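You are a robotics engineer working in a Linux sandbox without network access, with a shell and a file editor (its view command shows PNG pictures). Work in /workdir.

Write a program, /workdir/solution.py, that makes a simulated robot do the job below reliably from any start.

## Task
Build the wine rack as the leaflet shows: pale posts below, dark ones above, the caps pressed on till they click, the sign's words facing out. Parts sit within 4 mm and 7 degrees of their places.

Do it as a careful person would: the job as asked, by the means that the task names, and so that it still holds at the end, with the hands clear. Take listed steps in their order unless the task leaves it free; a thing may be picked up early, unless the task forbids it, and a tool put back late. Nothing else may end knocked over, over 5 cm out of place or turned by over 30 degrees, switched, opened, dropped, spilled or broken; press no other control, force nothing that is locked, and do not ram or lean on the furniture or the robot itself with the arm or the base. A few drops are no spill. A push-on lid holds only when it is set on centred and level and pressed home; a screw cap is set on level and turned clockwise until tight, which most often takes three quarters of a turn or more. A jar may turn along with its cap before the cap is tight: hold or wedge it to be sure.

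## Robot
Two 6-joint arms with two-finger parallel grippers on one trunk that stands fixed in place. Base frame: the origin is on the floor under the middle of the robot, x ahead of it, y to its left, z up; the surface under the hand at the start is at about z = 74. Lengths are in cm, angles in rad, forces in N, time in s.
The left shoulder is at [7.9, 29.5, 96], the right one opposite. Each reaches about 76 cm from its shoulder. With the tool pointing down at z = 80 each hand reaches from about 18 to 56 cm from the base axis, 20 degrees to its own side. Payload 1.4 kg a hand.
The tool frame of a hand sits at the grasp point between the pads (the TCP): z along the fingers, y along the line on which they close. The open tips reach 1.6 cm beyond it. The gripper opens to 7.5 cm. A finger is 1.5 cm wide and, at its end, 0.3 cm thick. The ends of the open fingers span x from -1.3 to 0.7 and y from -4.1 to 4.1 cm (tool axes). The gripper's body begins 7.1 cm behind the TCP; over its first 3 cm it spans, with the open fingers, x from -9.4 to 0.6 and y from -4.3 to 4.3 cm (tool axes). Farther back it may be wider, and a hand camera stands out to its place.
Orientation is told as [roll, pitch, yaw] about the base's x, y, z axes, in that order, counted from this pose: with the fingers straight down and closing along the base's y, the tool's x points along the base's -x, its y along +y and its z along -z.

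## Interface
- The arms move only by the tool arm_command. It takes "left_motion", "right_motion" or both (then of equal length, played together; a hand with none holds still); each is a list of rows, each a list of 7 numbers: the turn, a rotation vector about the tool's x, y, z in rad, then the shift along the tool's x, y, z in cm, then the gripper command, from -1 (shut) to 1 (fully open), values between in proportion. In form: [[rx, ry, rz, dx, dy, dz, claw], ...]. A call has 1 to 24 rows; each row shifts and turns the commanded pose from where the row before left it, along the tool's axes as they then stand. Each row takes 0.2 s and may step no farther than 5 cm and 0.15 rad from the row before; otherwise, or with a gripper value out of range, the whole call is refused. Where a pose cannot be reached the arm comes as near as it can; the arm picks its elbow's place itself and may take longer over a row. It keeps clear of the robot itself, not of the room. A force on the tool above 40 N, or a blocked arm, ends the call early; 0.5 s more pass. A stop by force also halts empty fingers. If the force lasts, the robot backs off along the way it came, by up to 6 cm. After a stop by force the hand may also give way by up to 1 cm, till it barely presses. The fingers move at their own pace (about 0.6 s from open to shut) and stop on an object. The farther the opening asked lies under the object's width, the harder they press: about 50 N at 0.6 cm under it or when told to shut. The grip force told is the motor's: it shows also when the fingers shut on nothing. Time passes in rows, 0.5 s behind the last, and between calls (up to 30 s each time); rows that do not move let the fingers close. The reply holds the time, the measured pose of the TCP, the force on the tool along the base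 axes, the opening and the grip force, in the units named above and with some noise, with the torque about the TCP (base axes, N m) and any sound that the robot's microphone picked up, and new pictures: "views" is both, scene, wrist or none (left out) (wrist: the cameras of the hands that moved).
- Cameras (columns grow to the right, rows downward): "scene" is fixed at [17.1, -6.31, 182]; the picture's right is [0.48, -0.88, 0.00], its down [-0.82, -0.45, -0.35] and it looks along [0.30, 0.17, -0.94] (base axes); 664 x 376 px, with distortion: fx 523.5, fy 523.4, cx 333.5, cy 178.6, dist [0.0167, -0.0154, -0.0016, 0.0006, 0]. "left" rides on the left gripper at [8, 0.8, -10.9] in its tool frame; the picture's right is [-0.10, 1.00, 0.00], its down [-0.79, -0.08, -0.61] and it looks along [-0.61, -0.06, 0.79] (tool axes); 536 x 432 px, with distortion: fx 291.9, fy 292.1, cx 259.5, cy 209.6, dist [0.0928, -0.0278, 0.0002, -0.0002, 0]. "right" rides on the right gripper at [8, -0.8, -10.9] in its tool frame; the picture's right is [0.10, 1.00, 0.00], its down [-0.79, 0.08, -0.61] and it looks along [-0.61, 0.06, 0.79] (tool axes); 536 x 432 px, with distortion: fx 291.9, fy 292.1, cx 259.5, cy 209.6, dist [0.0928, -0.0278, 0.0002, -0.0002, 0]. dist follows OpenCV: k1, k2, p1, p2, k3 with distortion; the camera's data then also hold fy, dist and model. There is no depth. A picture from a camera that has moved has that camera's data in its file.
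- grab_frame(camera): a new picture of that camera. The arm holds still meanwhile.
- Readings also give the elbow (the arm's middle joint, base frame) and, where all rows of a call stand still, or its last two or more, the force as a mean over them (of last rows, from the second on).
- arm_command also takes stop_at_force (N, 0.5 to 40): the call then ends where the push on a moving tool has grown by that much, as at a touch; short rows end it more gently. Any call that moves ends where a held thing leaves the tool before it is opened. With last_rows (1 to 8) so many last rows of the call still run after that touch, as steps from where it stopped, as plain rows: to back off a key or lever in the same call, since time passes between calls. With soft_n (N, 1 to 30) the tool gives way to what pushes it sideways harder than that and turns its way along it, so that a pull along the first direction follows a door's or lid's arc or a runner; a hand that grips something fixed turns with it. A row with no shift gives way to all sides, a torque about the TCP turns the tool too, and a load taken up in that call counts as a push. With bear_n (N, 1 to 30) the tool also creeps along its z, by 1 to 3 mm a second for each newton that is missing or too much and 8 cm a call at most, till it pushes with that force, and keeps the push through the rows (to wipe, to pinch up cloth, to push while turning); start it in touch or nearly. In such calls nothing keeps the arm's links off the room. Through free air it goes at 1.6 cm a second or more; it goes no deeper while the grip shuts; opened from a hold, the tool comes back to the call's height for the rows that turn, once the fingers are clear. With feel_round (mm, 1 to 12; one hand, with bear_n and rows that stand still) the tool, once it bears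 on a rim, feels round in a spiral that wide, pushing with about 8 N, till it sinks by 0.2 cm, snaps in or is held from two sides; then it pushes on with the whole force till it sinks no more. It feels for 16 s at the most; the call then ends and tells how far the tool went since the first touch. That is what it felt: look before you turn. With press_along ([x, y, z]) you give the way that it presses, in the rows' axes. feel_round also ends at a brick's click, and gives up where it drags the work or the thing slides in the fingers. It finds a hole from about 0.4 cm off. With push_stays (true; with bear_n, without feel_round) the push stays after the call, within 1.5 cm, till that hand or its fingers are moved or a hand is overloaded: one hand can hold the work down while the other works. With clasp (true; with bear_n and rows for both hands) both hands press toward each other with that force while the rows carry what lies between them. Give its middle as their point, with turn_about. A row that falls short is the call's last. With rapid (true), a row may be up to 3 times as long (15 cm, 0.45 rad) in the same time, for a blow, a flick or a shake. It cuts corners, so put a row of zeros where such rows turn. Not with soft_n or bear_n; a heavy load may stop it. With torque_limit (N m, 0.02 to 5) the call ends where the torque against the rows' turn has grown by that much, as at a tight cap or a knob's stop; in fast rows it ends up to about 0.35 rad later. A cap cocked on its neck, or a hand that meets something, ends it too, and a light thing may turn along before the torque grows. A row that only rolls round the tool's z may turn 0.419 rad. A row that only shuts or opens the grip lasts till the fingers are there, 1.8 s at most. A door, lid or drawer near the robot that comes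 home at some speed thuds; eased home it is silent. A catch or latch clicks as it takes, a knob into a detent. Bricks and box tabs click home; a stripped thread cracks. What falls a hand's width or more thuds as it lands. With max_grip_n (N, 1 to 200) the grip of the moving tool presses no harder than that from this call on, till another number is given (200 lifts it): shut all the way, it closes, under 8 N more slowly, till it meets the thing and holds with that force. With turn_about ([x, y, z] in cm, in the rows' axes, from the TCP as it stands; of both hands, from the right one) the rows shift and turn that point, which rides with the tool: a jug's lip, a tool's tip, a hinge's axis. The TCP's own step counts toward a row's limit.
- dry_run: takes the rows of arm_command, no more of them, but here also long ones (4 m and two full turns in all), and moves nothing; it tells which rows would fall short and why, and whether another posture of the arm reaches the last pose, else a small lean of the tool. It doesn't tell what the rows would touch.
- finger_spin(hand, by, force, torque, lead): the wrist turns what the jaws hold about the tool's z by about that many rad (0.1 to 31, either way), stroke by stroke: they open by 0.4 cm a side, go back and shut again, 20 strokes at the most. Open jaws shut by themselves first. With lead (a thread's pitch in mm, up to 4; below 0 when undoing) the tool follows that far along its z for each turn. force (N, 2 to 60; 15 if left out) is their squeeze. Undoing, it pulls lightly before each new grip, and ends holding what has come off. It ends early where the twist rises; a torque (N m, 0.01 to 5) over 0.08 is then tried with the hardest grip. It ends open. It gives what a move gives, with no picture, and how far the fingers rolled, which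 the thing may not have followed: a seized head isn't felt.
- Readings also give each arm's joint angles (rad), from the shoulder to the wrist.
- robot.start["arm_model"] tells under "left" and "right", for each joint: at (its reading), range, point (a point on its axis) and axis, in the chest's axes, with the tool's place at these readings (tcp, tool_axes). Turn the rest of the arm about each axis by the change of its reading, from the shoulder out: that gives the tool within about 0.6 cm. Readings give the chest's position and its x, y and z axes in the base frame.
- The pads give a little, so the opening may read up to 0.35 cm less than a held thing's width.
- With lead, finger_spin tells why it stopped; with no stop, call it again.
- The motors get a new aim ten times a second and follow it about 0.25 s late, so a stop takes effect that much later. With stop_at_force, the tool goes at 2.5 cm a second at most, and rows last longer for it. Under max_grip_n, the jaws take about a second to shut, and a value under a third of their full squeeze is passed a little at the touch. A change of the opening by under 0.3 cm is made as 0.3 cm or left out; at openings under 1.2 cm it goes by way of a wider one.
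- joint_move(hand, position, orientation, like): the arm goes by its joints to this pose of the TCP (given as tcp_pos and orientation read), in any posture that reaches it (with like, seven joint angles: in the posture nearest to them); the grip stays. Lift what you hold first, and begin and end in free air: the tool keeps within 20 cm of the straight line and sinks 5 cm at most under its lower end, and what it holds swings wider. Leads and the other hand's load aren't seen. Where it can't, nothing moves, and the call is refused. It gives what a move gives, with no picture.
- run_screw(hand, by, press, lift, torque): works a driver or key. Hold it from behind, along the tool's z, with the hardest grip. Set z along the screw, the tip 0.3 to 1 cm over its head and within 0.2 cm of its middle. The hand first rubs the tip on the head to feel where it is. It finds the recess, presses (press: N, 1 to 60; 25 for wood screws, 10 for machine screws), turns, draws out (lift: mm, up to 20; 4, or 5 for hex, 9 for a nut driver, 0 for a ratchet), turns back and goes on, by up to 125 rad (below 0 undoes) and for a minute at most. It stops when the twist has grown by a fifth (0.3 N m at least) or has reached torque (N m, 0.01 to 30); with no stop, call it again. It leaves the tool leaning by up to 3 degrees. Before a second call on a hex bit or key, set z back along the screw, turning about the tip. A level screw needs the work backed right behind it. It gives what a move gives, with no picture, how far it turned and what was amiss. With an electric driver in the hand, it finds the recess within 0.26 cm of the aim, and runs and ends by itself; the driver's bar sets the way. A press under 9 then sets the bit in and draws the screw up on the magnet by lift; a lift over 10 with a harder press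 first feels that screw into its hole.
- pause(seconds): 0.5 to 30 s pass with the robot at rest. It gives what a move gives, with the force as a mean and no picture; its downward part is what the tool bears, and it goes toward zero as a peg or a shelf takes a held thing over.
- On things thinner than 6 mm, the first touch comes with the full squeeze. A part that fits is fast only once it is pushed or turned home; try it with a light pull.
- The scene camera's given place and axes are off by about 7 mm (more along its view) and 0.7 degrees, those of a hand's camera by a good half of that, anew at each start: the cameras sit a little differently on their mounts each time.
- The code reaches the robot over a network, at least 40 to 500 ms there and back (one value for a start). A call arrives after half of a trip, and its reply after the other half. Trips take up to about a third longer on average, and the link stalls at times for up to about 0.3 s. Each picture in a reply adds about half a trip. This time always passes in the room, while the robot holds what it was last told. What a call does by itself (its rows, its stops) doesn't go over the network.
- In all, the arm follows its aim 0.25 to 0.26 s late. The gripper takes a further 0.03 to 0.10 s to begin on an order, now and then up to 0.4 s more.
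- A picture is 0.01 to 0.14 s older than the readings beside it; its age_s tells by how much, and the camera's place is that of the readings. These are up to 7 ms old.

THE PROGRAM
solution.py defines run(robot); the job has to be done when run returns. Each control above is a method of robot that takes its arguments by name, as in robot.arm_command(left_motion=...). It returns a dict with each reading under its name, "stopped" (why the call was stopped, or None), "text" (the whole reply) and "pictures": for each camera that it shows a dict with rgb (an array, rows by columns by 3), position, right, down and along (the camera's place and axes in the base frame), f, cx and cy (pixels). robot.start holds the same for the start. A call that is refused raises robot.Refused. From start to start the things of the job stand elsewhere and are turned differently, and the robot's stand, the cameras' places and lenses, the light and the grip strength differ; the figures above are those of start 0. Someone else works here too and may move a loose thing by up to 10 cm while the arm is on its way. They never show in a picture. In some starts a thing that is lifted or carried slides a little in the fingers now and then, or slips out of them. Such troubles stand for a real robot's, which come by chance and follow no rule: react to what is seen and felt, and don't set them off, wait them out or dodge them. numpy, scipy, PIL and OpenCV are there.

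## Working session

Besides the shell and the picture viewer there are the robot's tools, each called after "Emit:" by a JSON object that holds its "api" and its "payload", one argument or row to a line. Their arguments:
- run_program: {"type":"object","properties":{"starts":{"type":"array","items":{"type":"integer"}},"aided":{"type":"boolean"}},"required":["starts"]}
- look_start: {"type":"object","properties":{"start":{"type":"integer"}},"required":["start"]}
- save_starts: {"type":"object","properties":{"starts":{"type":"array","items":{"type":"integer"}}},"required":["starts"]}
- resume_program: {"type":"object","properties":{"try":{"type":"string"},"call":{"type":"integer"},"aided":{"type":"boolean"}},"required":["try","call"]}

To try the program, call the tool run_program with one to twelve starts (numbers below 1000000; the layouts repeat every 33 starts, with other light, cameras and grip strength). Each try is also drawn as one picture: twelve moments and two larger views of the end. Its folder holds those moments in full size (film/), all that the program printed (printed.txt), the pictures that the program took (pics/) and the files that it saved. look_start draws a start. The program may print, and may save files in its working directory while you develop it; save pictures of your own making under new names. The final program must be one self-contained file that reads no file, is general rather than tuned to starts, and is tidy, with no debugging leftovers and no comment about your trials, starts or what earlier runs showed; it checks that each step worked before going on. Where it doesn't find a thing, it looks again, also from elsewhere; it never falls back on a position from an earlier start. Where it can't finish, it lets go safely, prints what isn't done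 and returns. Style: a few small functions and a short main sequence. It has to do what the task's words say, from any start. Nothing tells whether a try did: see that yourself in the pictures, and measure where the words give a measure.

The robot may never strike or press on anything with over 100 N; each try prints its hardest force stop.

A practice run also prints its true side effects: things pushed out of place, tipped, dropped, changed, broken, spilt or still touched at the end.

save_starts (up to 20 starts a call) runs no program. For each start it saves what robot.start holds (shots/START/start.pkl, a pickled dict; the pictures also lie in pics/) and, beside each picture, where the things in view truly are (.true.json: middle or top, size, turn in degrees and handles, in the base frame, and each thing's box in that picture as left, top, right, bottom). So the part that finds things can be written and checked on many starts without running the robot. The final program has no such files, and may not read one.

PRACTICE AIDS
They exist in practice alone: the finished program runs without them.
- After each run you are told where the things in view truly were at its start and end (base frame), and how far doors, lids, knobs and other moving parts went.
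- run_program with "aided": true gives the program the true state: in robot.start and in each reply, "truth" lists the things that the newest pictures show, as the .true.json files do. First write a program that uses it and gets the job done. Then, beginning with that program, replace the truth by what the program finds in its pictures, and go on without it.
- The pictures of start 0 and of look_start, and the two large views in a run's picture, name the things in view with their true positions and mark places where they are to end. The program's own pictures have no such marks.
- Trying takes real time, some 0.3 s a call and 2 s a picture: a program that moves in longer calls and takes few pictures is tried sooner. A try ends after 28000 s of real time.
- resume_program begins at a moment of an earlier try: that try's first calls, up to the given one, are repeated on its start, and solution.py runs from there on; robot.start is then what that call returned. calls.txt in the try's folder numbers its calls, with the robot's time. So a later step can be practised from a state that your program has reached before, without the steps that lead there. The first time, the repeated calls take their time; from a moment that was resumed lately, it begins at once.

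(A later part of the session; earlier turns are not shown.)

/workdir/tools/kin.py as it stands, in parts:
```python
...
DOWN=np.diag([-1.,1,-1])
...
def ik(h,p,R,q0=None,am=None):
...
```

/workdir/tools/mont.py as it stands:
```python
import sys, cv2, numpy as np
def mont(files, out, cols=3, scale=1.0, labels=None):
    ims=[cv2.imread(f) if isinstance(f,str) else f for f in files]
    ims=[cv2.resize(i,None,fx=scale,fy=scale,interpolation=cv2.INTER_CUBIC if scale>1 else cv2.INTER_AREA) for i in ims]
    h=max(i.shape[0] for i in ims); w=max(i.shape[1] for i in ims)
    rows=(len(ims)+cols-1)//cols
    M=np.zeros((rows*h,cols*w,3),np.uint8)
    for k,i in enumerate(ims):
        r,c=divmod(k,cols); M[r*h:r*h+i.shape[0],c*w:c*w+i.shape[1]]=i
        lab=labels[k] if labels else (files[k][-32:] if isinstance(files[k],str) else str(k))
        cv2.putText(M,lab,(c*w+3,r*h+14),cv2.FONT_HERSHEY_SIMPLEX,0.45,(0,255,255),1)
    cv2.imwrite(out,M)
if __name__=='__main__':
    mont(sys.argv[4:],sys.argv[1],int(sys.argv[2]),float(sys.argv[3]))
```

View /workdir/view/a.png

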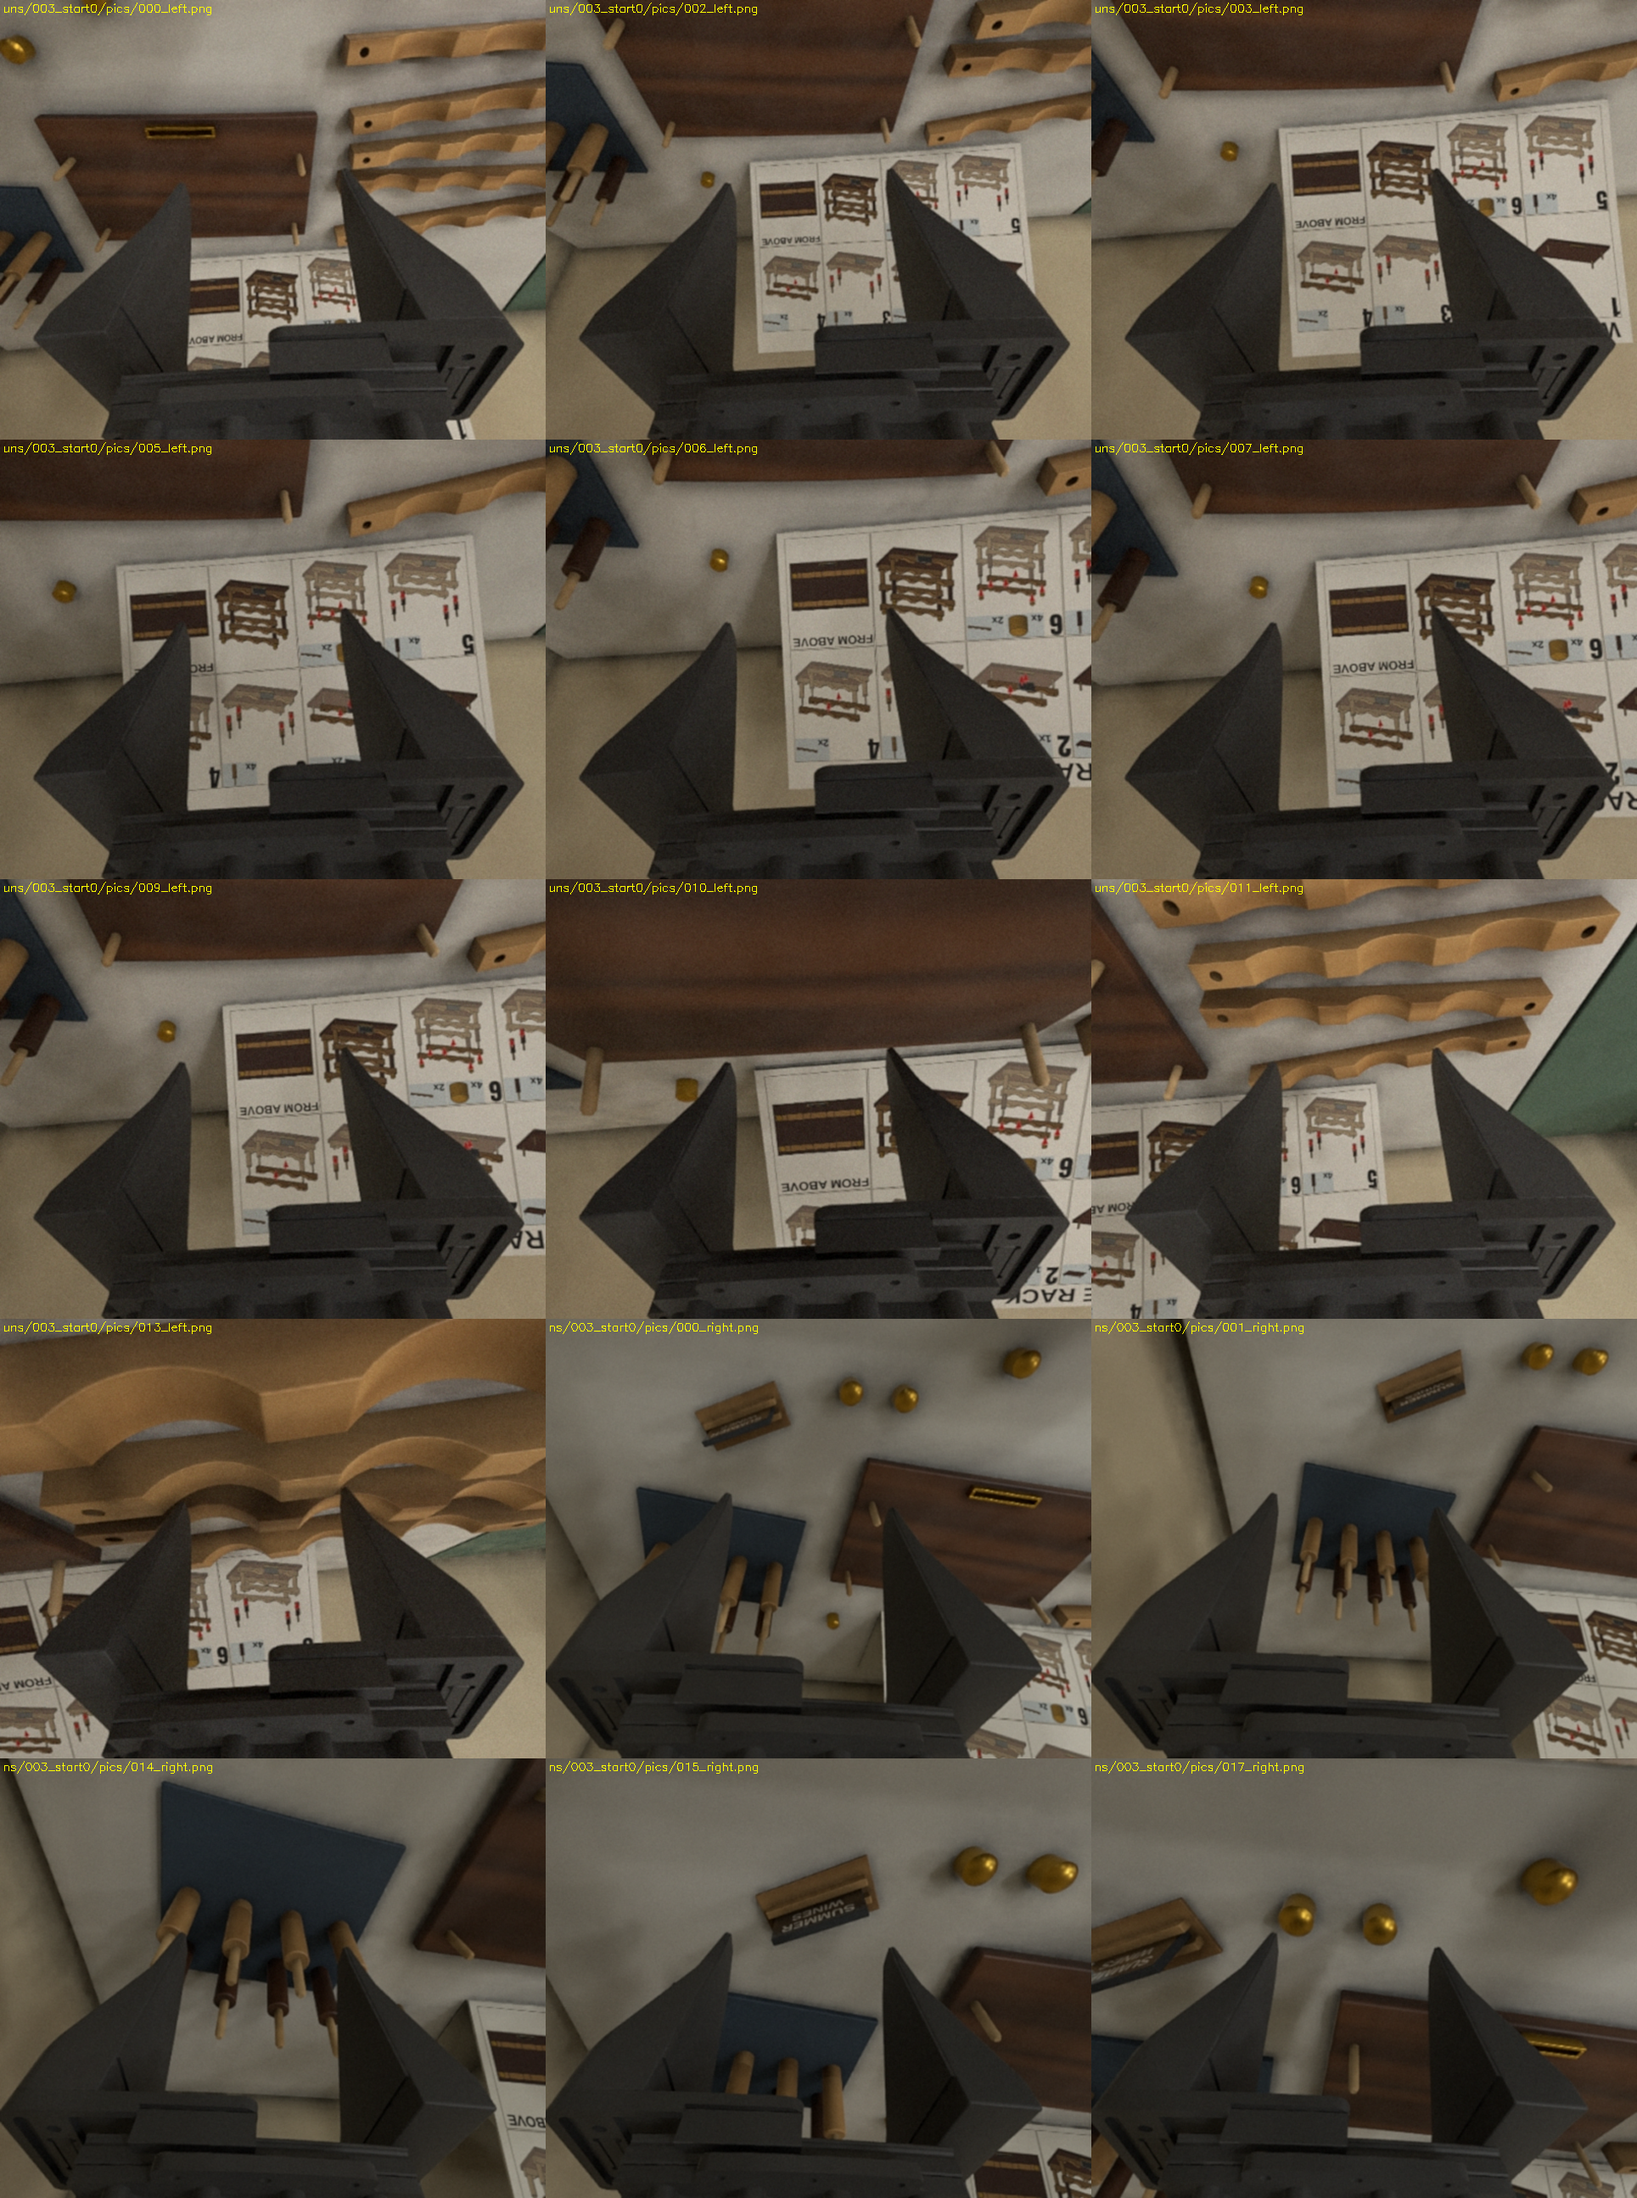

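View /workdir/runs/003_start0/film.png

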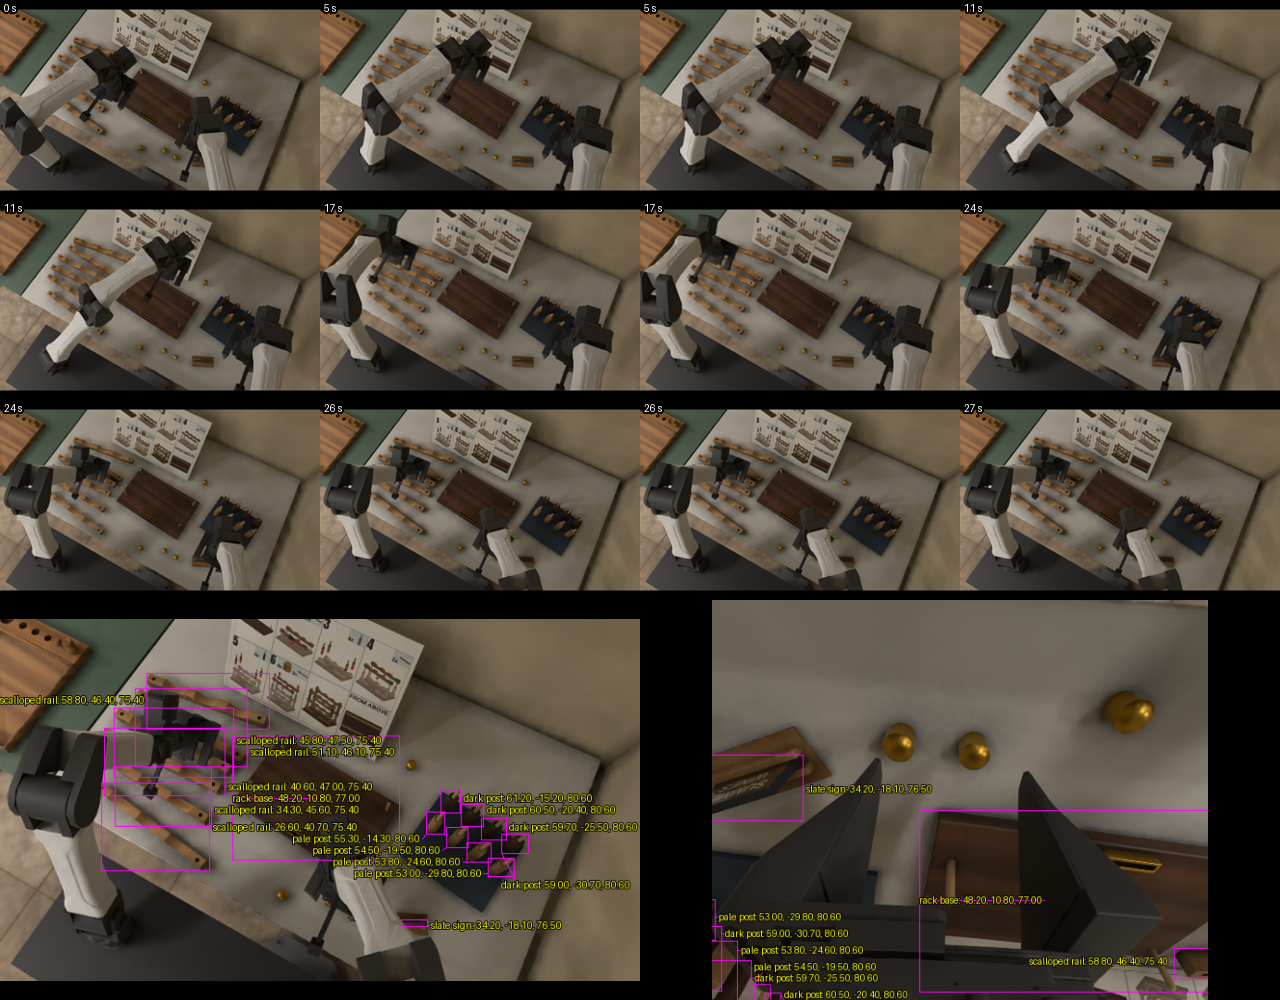

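```bash
cd /workdir; python3 - <<'E'
import cv2,numpy as np
ims=[]
for f,(x0,y0,x1,y1) in [('003_left',(170,90,536,360)),('005_left',(110,90,476,360)),('006_left',(210,60,536,350)),('009_left',(210,90,536,370))]:
    i=cv2.imread(f'runs/003_start0/pics/{f}.png')[y0:y1,x0:x1][::-1,::-1]
    ims.append(np.clip(i*1.35,0,255).astype(np.uint8))
import sys; sys.path.insert(0,'tools')
from mont import mont
mont(ims,'view/a.png',2,2.6)
E
```

```text
(no output)
```

View /workdir/view/a.png

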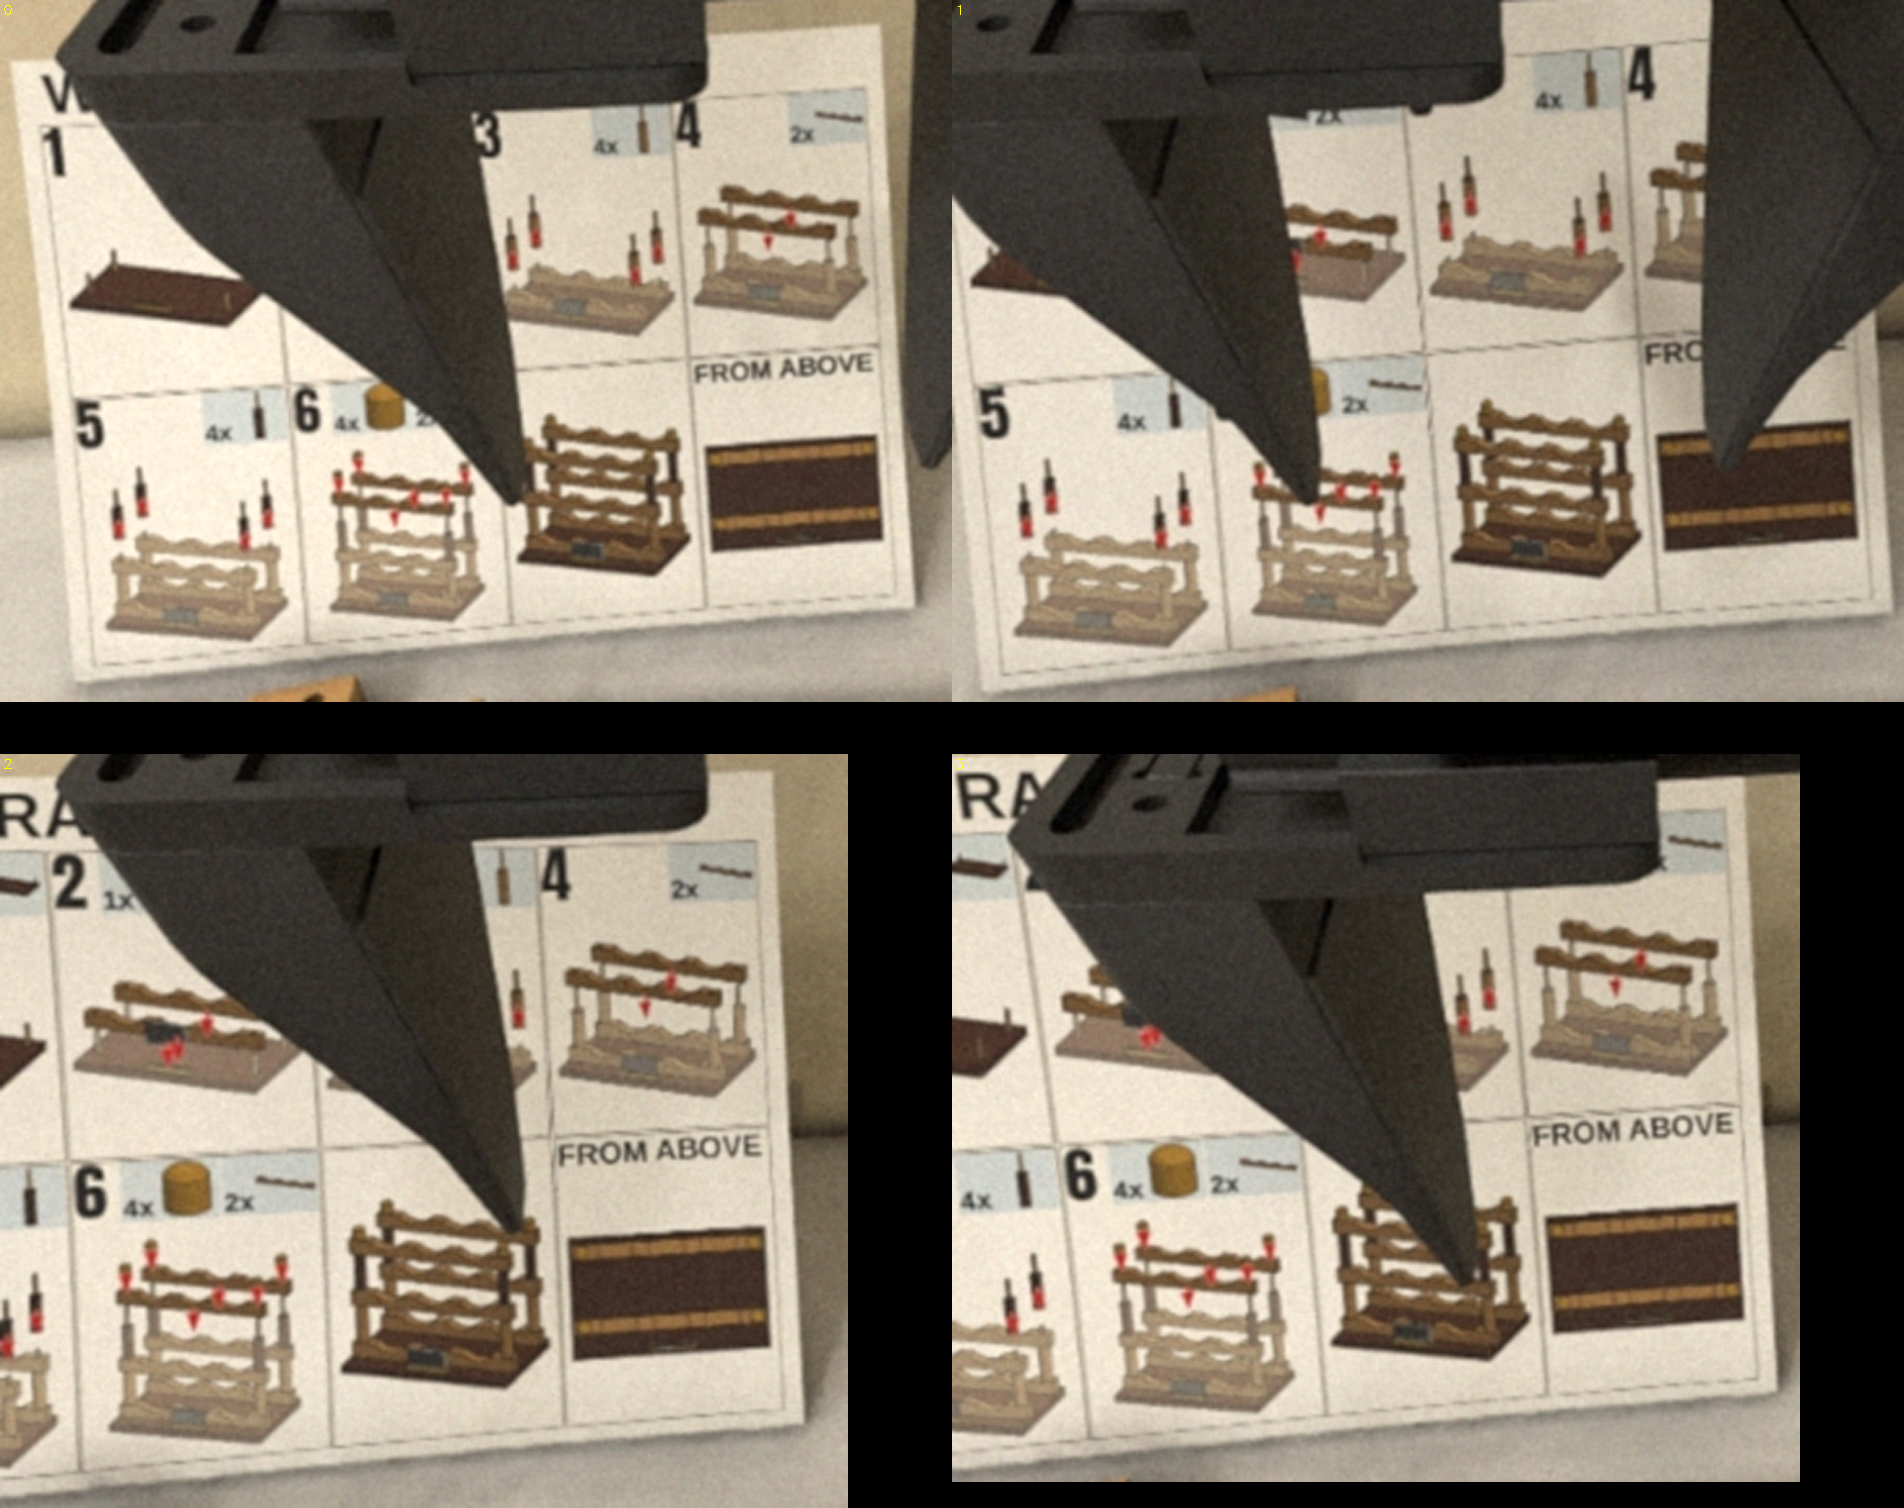

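```bash
cd /workdir
cat > tools/reach.py <<'E'
import numpy as np, json,sys
sys.path.insert(0,'/workdir/tools')
from kin import *
def rail_R(yaw,pitch):
    return Rot.from_euler('z',yaw).as_matrix()@Rot.from_euler('y',-pitch).as_matrix()@DOWN
def ok(h,p,R):
    s=1 if h=='left' else -1
    az=np.arctan2(p[1]-30*s,p[0]-6)
    q,e=ik(h,p,R,[-s*az,.5,0,1.5,1,1.57,0]); return e<.05
print('radial pitch: max r for z')
for z in [76,85,95,100,104]:
    row=[]
    for pit in [0,15,30,45,60,75,90]:
        rs=[r for r in range(14,80,2) if ok('left',np.array([6+r,30,z]),rail_R(0,np.radians(pit)))]
        row.append((pit,rs[0],rs[-1]) if rs else (pit,None))
    print(z,row)
print('rail along y, left hand, z=103: pitches that work')
for x in [30,40,45,50,54,57]:
    for y in [-3,5,12,18]:
        print(x,y,[pit for pit in range(0,91,10) if ok('left',np.array([x,y,103.]),rail_R(-np.pi/2,np.radians(pit)))],end=' | ')
    print()
E
time python3 tools/reach.py
```

```text
radial pitch: max r for z
76 [(0, 14, 48), (15, 14, 54), (30, 20, 60), (45, 26, 66), (60, 32, 72), (75, 46, 74), (90, 58, 74)]
85 [(0, 14, 46), (15, 14, 52), (30, 14, 60), (45, 14, 66), (60, 28, 72), (75, 34, 74), (90, 54, 76)]
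95 [(0, 14, 40), (15, 14, 50), (30, 14, 56), (45, 14, 62), (60, 16, 70), (75, 22, 74), (90, 34, 76)]
100 [(0, 14, 34), (15, 14, 46), (30, 14, 54), (45, 14, 60), (60, 14, 68), (75, 20, 72), (90, 24, 76)]
104 [(0, None), (15, 14, 42), (30, 14, 50), (45, 14, 58), (60, 14, 66), (75, 16, 72), (90, 24, 76)]
rail along y, left hand, z=103: pitches that work
30 -3 [20, 30, 40, 50, 60, 70, 80, 90] | 30 5 [10, 20, 30, 40, 50, 60, 70, 80, 90] | 30 12 [10, 20, 30, 40, 50, 60, 70, 80, 90] | 30 18 [0, 10, 20, 30, 40, 50, 60, 70] | 
40 -3 [30, 40, 50, 60, 70, 80, 90] | 40 5 [20, 30, 40, 50, 60, 70, 80, 90] | 40 12 [20, 30, 40, 50, 60, 70, 80, 90] | 40 18 [20, 30, 40, 50, 60, 70] | 
45 -3 [40, 50, 60, 70, 80, 90] | 45 5 [30, 40, 50, 60, 70, 80, 90] | 45 12 [30, 40, 50, 60, 70, 80, 90] | 45 18 [40, 50, 60, 70] | 
50 -3 [60, 70, 80, 90] | 50 5 [50, 60, 70, 80, 90] | 50 12 [50, 60, 70, 80] | 50 18 [] | 
54 -3 [70, 80, 90] | 54 5 [60, 70, 80, 90] | 54 12 [70, 80] | 54 18 [] | 
57 -3 [80, 90] | 57 5 [80, 90] | 57 12 [] | 57 18 [] | 
real	0m12.087s
user	0m12.081s
sys	0m0.088s
```

```bash
cd /workdir; cat > tools/explib.py <<'E'
import numpy as np, pickle, cv2, time
from scipy.spatial.transform import Rotation as Rot
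DOWN=np.diag([-1.,1,-1])
def ori(roll,pitch,yaw): return Rot.from_euler('xyz',[roll,pitch,yaw]).as_matrix()@DOWN
def aim(yaw,pitch): return ori(0,-np.radians(pitch),np.radians(yaw))
LOG=[]
def log(res,**kw):
    d={k:v for k,v in res.items() if k!='pictures'}; d.update(kw); d['pics']={}
    for c,p in (res.get('pictures') or {}).items():
        f=f'my{len(LOG):03d}_{c}.png'; cv2.imwrite(f,p['rgb'][...,::-1]); d['pics'][c]={**{k:v for k,v in p.items() if k!='rgb'},'file':f}
    LOG.append(d); pickle.dump(LOG,open('log.pkl','wb'))
class Arm:
    def __init__(s,robot,h):
        s.r=robot; s.h=h; s.last=robot.start; s.g=1; s.m=robot.start['arm_model'][h]
        s.p,s.R=s.pose(); s.q=np.array(s.last[h+'_joint angles'])
    def fk(s,q):
        m=s.m; R=np.eye(3); t=np.array([0,0,96.]); pts=[];axs=[]
        for i in range(7):
            a=np.array(m['axis'][i],float); p=np.array(m['point'][i],float)
            pts.append(R@p+t); axs.append(R@a)
            if np.linalg.norm(a)<.5: continue
            Ri=Rot.from_rotvec(a/np.linalg.norm(a)*(q[i]-m['at'][i])).as_matrix()
            t=t+R@(p-Ri@p); R=R@Ri
        return R@np.array(m['tcp'])+t, R@np.array(m['tool_axes']).T, np.array(pts), np.array(axs)
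    def ik(s,p,R,q):
        rg=np.array(s.m['range'])
        for it in range(60):
            pp,RR,pts,axs=s.fk(q)
            e=np.r_[p-pp,20*Rot.from_matrix(R@RR.T).as_rotvec()]
            if np.linalg.norm(e)<1e-3: break
            J=np.vstack([np.cross(axs,pp-pts).T,20*axs.T])
            dq=J.T@np.linalg.solve(J@J.T+1.0*np.eye(6),e)
            q=np.clip(q+dq*min(1,0.4/np.abs(dq).max()),rg[:,0]*.99,rg[:,1]*.99)
        return q if np.linalg.norm(e)<.02 else None
    def pose(s): return np.array(s.last[s.h+'_tcp_pos']),ori(*s.last[s.h+'_orientation'])
    def go(s,p,R=None,views='none',step=4,g=None,hold=0,**kw):
        p=np.array(p,float); R=s.R if R is None else R
        q=s.ik(p,R,s.q)
        if q is None: print(s.h,'UNREACHABLE',p); return
        if g is not None: s.g=g
        rv=Rot.from_matrix(s.R.T@R).as_rotvec()
        n=int(max(1,np.ceil(np.linalg.norm(p-s.p)/step),np.ceil(np.linalg.norm(rv)/.12)))
        way=[(s.p+(p-s.p)*i/n,s.R@Rot.from_rotvec(rv*i/n).as_matrix()) for i in range(1,n+1)]
        if any(s.ik(a,B,s.q+(q-s.q)*(i+1)/n) is None for i,(a,B) in enumerate(way)):
            n=int(n*1.5)+1; way=[s.fk(s.q+(q-s.q)*i/n)[:2] for i in range(1,n)]+[(p,R)]
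        rows=[];pc,Rc=s.p,s.R
        for a,B in way+way[-1:]*hold:
            rows.append([float(x) for x in [*Rot.from_matrix(Rc.T@B).as_rotvec(),*(Rc.T@(a-pc)),s.g]]); pc,Rc=a,B
        for i in range(0,len(rows),24):
            s.last=s.r.arm_command(**{s.h+'_motion':rows[i:i+24]},views=views if i+24>=len(rows) else 'none',**kw)
            if s.last['stopped']: break
        s.p,s.R,s.q=p,R,q
        a,B=s.pose()
        print(len(LOG),s.h,'cmd',p.round(2),'err',(a-p).round(2),np.degrees(Rot.from_matrix(B@R.T).as_rotvec()).round(1),s.last['stopped'],s.last[s.h+'_wrist_force'],s.last[s.h+'_finger_gap'])
        log(s.last,hand=s.h,cmd_p=p,cmd_R=R,cmd_q=q)
        if s.last['stopped']: s.p,s.R=a,B; s.q=np.array(s.last[s.h+'_joint angles'])
        return s.last
E
cat tools/explib.py > solution.py; cat >> solution.py <<'E'
def run(robot):
    L=Arm(robot,'left');R=Arm(robot,'right'); log(robot.start)
    t=time.time()
    R.go([30,-35,98],aim(0,0))
    for p,y,pi in [([36,12,99],0,0),([44,14,94],0,0),([38,12,88],0,0),([42,20,86],0,0),([44,14,90],-90,0),([44,6,90],-90,10),([40,6,98],-90,30),([46,12,92],-45,20),
                   ([40,14,92],45,0),([40,16,92],75,0),([36,10,84],0,20),([38,24,84],0,20),([38,24,84],0,-10),([30,10,90],0,0),([50,12,100],-20,40),([36,12,99],0,0),
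                   ([30,40,95],0,0),([27,36,84],-90,0),([27,28,82],-90,0),([28,28,81],0,0),([29,41,81],0,20),([28,41,84],0,-20),([30,45,98],0,0)]:
        L.go(p,aim(y,pi),'wrist')
    for p,y,pi in [([36,-2,97],0,0),([42,0,90],0,0),([42,-4,90],90,0),([42,4,94],90,20),([44,-2,86],45,20),([36,-2,84],0,0),([36,-2,97],0,0),([46,-22,92],0,0),([48,-22,90],0,20),([52,-24,91],0,30),([48,-22,84],0,30),([48,-22,92],0,20),
                   ([33,-18,84],20,0),([32,-18,82],20,25),([34,-18,84],100,0),([33,-6,81],0,0),([32,-6,80],0,25),([36,-2,97],0,0)]:
        R.go(p,aim(y,pi),'wrist')
    print('real',time.time()-t)
    a=robot.grab_frame(camera='scene'); print(a.keys(),a['text'])
    print(robot.pause(seconds=0.5)['text'])
    print(robot.dry_run(right_motion=[[0,0,0,-50,0,0,1]]))
E
```

```text
(no output)
```

Emit:
{"api": "run_program", "payload": {
  "starts": [0],
  "aided": true
}}

```text
start 0: the program ran to its end; ended at 99 s after 41 calls; force stops 0; side effects: none; picture: runs/004_start0/film.png
truly, at the start (base frame, cm): rack base middle [48.2, 10.8, 77.0], turned -95.0 degrees; scalloped rail middle [26.6, 40.7, 75.4], turned -97.0 degrees; scalloped rail middle [34.3, 45.6, 75.4], turned -93.0 degrees; scalloped rail middle [40.6, 47.0, 75.4], turned -88.0 degrees; scalloped rail middle [45.8, 47.5, 75.4], turned -90.0 degrees; scalloped rail middle [51.1, 46.1, 75.4], turned -95.0 degrees; scalloped rail middle [58.8, 46.4, 75.4], turned -84.0 degrees; dark post middle [61.2, -15.2, 80.6], turned -98.0 degrees; dark post middle [60.5, -20.4, 80.6], turned -98.0 degrees; dark post middle [59.7, -25.5, 80.6], turned -98.0 degrees; dark post middle [59.0, -30.7, 80.6], turned -98.0 degrees; pale post middle [55.3, -14.3, 80.6], turned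 -98.0 degrees; pale post middle [54.5, -19.5, 80.6], turned -98.0 degrees; pale post middle [53.8, -24.6, 80.6], turned -98.0 degrees; pale post middle [53.0, -29.8, 80.6], turned -98.0 degrees; slate sign middle [34.2, -18.1, 76.5], turned -65.0 degrees
truly, at the end (base frame, cm): rack base middle [48.2, 10.8, 77.0], turned -95.0 degrees; scalloped rail middle [26.6, 40.7, 75.4], turned -97.0 degrees; scalloped rail middle [34.3, 45.6, 75.4], turned -93.0 degrees; scalloped rail middle [40.6, 47.0, 75.4], turned -88.0 degrees; scalloped rail middle [45.8, 47.5, 75.4], turned -90.0 degrees; scalloped rail middle [51.1, 46.1, 75.4], turned -95.0 degrees; scalloped rail middle [58.8, 46.4, 75.4], turned -84.0 degrees; dark post middle [61.2, -15.2, 80.6], turned -98.0 degrees; dark post middle [60.5, -20.4, 80.6], turned -98.0 degrees; dark post middle [59.7, -25.5, 80.6], turned -98.0 degrees; dark post middle [59.0, -30.7, 80.6], turned -98.0 degrees; pale post middle [55.3, -14.3, 80.6], turned -98.0 degrees; pale post middle [54.5, -19.5, 80.6], turned -98.0 degrees; pale post middle [53.8, -24.6, 80.6], turned -98.0 degrees; pale post middle [53.0, -29.8, 80.6], turned -98.0 degrees; slate sign middle [34.2, -18.1, 76.5], turned -65.0 degrees
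 row 1 (row 1: the arm can't take that pose from this posture; short by 23.0 cm and 0.0 rad; no clear posture reaches the last pose from here)", 'right hand would fall short': "row 1 (row 1: the arm can't take that pose from this posture; short by 23.0 cm and 0.0 rad; no clear posture reaches the last pose from here)", 'truth': [{'name': 'rack base', 'centre': [48.2, 10.8, 77.0], 'size': [32.0, 19.7, 6.0], 'yaw': -95.0, 'tilt': 0, 'foot_top_z': [74.0, 80.0]}, {'name': 'scalloped rail', 'centre': [26.6, 40.7, 75.4], 'size': [31.2, 2.2, 2.8], 'yaw': -97.0, 'tilt': 0, 'foot_top_z': [74.0, 76.8]}, {'name': 'scalloped rail', 'centre': [34.3, 45.6, 75.4], 'size': [31.2, 2.2, 2.8], 'yaw': -93.0, 'tilt': 0, 'foot_top_z': [74.0, 76.8]}, {'name': 'scalloped rail', 'centre': [40.6, 47.0, 75.4], 'size': [31.2, 2.2, 2.8], 'yaw': -88.0, 'tilt': 0, 'foot_top_z': [74.0, 76.8]}, {'name': 'scalloped rail', 'centre': [45.8, 47.5, 75.4], 'size': [31.2, 2.2, 2.8], 'yaw': -90.0, 'tilt': 0, 'foot_top_z': [74.0, 76.8]}, {'name': 'scalloped rail', 'centre': [51.1, 46.1, 75.4], 'size': [31.2, 2.2, 2.8], 'yaw': -95.0, 'tilt': 0, 'foot_top_z': [74.0, 76.8]}, {'name': 'scalloped rail', 'centre': [58.8, 46.4, 75.4], 'size': [31.2, 2.2, 2.8], 'yaw': -84.0, 'tilt': 0, 'foot_top_z': [74.0, 76.8]}, {'name': 'dark post', 'centre': [61.2, -15.2, 80.6], 'size': [2.2, 2.2, 11.6], 'yaw': -98.0, 'tilt': 0, 'foot_top_z': [74.8, 86.4]}, {'name': 'dark post', 'centre': [60.5, -20.4, 80.6], 'size': [2.2, 2.2, 11.6], 'yaw': -98.0, 'tilt': 0, 'foot_top_z': [74.8, 86.4]}, {'name': 'dark post', 'centre': [59.7, -25.5, 80.6], 'size': [2.2, 2.2, 11.6], 'yaw': -98.0, 'tilt': 0, 'foot_top_z': [74.8, 86.4]}, {'name': 'dark post', 'centre': [59.0, -30.7, 80.6], 'size': [2.2, 2.2, 11.6], 'yaw': -98.0, 'tilt': 0, 'foot_top_z':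 [74.8, 86.4]}, {'name': 'pale post', 'centre': [55.3, -14.3, 80.6], 'size': [2.2, 2.2, 11.6], 'yaw': -98.0, 'tilt': 0, 'foot_top_z': [74.8, 86.4]}, {'name': 'pale post', 'centre': [54.5, -19.5, 80.6], 'size': [2.2, 2.2, 11.6], 'yaw': -98.0, 'tilt': 0, 'foot_top_z': [74.8, 86.4]}, {'name': 'pale post', 'centre': [53.8, -24.6, 80.6], 'size': [2.2, 2.2, 11.6], 'yaw': -98.0, 'tilt': 0, 'foot_top_z': [74.8, 86.4]}, {'name': 'pale post', 'centre': [53.0, -29.8, 80.6], 'size': [2.2, 2.2, 11.6], 'yaw': -98.0, 'tilt': 0, 'foot_top_z': [74.8, 86.4]}, {'name': 'slate sign', 'centre': [34.2, -18.1, 76.5], 'size': [7.0, 0.6, 4.2], 'yaw': -65.0, 'tilt': 0, 'foot_top_z': [74.4, 78.6]}], 'pictures': {}}
```

```bash
cd /workdir; ls runs; cut -c1-200 runs/004_start0/printed.txt | head -48
```

```text
003_start0
004_start0
1 right cmd [ 30. -35.  98.] err [ 0.05 -0.01 -0.23] [-0.5  0.3 -0.2] None [-1.4, 0.4, -1.3] 7.49
2 left cmd [36. 12. 99.] err [0.04 0.24 0.22] [ 0.1 -0.3 -0.2] None [-3.5, 3.1, -2.1] 7.49
3 left cmd [44. 14. 94.] err [-0.37 -0.05  0.18] [0.4 0.3 0.2] None [-3.6, 1.5, -0.8] 7.49
4 left cmd [38. 12. 88.] err [ 0.08 -0.09 -0.5 ] [ 0.5  0.4 -0.2] None [3.7, -1.7, 0.0] 7.49
5 left cmd [42. 20. 86.] err [-0.3  -0.2   0.14] [0.4 0.  0.2] None [-2.9, 0.8, 0.0] 7.49
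6 left cmd [44. 14. 90.] err [-0.04  0.27 -0.39] [0.3 0.6 0.6] None [-1.9, 1.7, -0.6] 7.49
7 left cmd [44.  6. 90.] err [-0.15  0.55  0.39] [ 0.2 -0.1 -0.2] None [-3.9, 2.3, -1.0] 7.49
8 left cmd [40.  6. 98.] err [ 0.07  0.06 -0.18] [ 0.5 -0.  -0. ] None [1.8, -1.4, 1.4] 7.49
9 left cmd [46. 12. 92.] err [-0.37 -0.03  0.23] [-0.2  0.4 -0.9] None [-3.8, 2.1, -0.5] 7.49
10 left cmd [40. 14. 92.] err [ 0.2  -0.09 -0.42] [ 0.4 -0.2 -0.8] None [3.5, -1.5, 1.2] 7.49
11 left cmd [40. 16. 92.] err [-0.06 -0.06 -0.4 ] [ 0.3  0.6 -0.7] None [-1.3, -0.6, -0.4] 7.49
12 left cmd [36. 10. 84.] err [ 0.1  -0.12  0.  ] [-0.2  0.5  0.6] None [0.2, -0.3, 0.2] 7.49
13 left cmd [38. 24. 84.] err [ 0.   -0.21 -0.17] [0.5 0.5 0.6] None [1.0, -1.1, -0.3] 7.49
14 left cmd [38. 24. 84.] err [-0.09 -0.08  0.29] [ 0.2 -0.6  0.1] None [-2.8, 0.6, -0.4] 7.49
15 left cmd [30. 10. 90.] err [-0.08 -0.22 -0.33] [-0.2  1.  -0.3] None [-0.9, 0.4, -0.8] 7.49
16 left cmd [ 50.  12. 100.] err [-0.5   0.19 -0.28] [0.3 0.7 0.6] None [-3.2, 0.9, -2.0] 7.49
17 left cmd [36. 12. 99.] err [0.19 0.38 0.29] [ 0.2 -0.8  0. ] None [-0.8, 1.8, -0.5] 7.49
18 left cmd [30. 40. 95.] err [0.05 0.07 0.21] [0.8 0.  0.4] None [2.8, 0.3, 1.1] 7.49
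19 left cmd [27. 36. 84.] err [-0.02 -0.06 -0.07] [-0.1  0.3  0.8] None [0.4, 1.2, 1.5] 7.49
20 left cmd [27. 28. 82.] err [-0.28  0.21 -0.15] [-0.2  0.8 -0. ] None [-1.2, 1.5, -0.6] 7.49
21 left cmd [28. 28. 81.] err [-0.25 -0.12 -0.01] [-0.1  0.3 -0.7] None [-2.7, -0.1, 0.0] 7.49
22 left cmd [29. 41. 81.] err [-0.02  0.02 -0.26] [0.2 0.5 0.5] None [0.4, 0.3, -0.9] 7.49
23 left cmd [28. 41. 84.] err [-0.11 -0.2   0.05] [-0.4 -0.3  0.4] None [-2.6, 0.3, 1.4] 7.49
24 left cmd [30. 45. 98.] err [ 0.34 -0.09 -0.67] [-0.1  1.   0.3] None [0.0, -0.6, -2.1] 7.49
right UNREACHABLE [36. -2. 97.]
right UNREACHABLE [42.  0. 90.]
25 right cmd [42. -4. 90.] err [ 0.09 -0.26  0.51] [ 0.3 -0.3 -0.6] None [-4.7, -3.7, -1.4] 7.49
26 right cmd [42.  4. 94.] err [ 0.31 -0.28  0.49] [-0.  -0.5  0.2] None [-3.3, -3.6, -1.4] 7.49
27 right cmd [44. -2. 86.] err [-0.11  0.01 -0.77] [-0.4  0.8  0.9] None [3.2, 2.1, -0.1] 7.49
28 right cmd [36. -2. 84.] err [ 0.4  -0.02  0.54] [ 0.4 -0.7  0.5] None [-3.1, -1.7, 0.7] 7.49
right UNREACHABLE [36. -2. 97.]
29 right cmd [ 46. -22.  92.] err [0.05 0.45 0.04] [-0.3 -0.4 -0.2] None [-4.9, -1.4, -0.9] 7.49
30 right cmd [ 48. -22.  90.] err [ 0.19  0.14 -0.34] [ 0.5  0.7 -0.3] None [4.3, 0.2, 0.8] 7.49
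31 right cmd [ 52. -24.  91.] err [ 0.17  0.09 -0.57] [ 0.2  1.  -0.1] None [1.6, 0.2, 0.3] 7.49
32 right cmd [ 48. -22.  84.] err [ 0.14 -0.05 -0.55] [-0.   1.1  0.5] None [2.5, 0.2, 0.4] 7.49
33 right cmd [ 48. -22.  92.] err [ 0.19 -0.01  0.57] [-0.4 -1.   0.5] None [-2.8, -0.5, -0.8] 7.49
34 right cmd [ 33. -18.  84.] err [ 0.1  -0.14 -0.22] [-0.5  0.2 -0.6] None [3.1, 1.2, -1.0] 7.49
35 right cmd [ 32. -18.  82.] err [ 0.06 -0.08  0.05] [-0.   0.9  0.2] None [2.1, 0.5, 0.2] 7.49
36 right cmd [ 34. -18.  84.] err [-0.14 -0.09 -0.05] [ 0.5 -0.  -0.9] None [-2.4, -1.0, 0.3] 7.49
37 right cmd [33. -6. 81.] err [-0.06 -0.24  0.31] [0.1 0.2 0.4] None [-2.4, -1.5, 0.1] 7.49
38 right cmd [32. -6. 80.] err [-0.08  0.01 -0.36] [-0.4  0.7  0.3] None [1.3, 0.2, -0.8] 7.49
right UNREACHABLE [36. -2. 97.]
real 98.54287910461426
dict_keys(['stopped', 'text', 'taken', 'truth', 'pictures']) taken
time: 98.1
left_tcp_pos: [30.41, 45.0, 97.55]
left_orientation: [0.002, 0.011, 0.007]
left_wrist_force: [0.0, -0.2, -1.0]
```

```bash
cd /workdir; python3 tools/mont.py view/a.png 4 0.9 runs/004_start0/my0{04,05,06,07,08,09,12,13,14,19,20,21,22,23,26,27}*.png;  python3 tools/mont.py view/b.png 4 0.9 runs/004_start0/my0{29,30,31,32,34,35,36,38}*.png
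```

```text
(no output)
```

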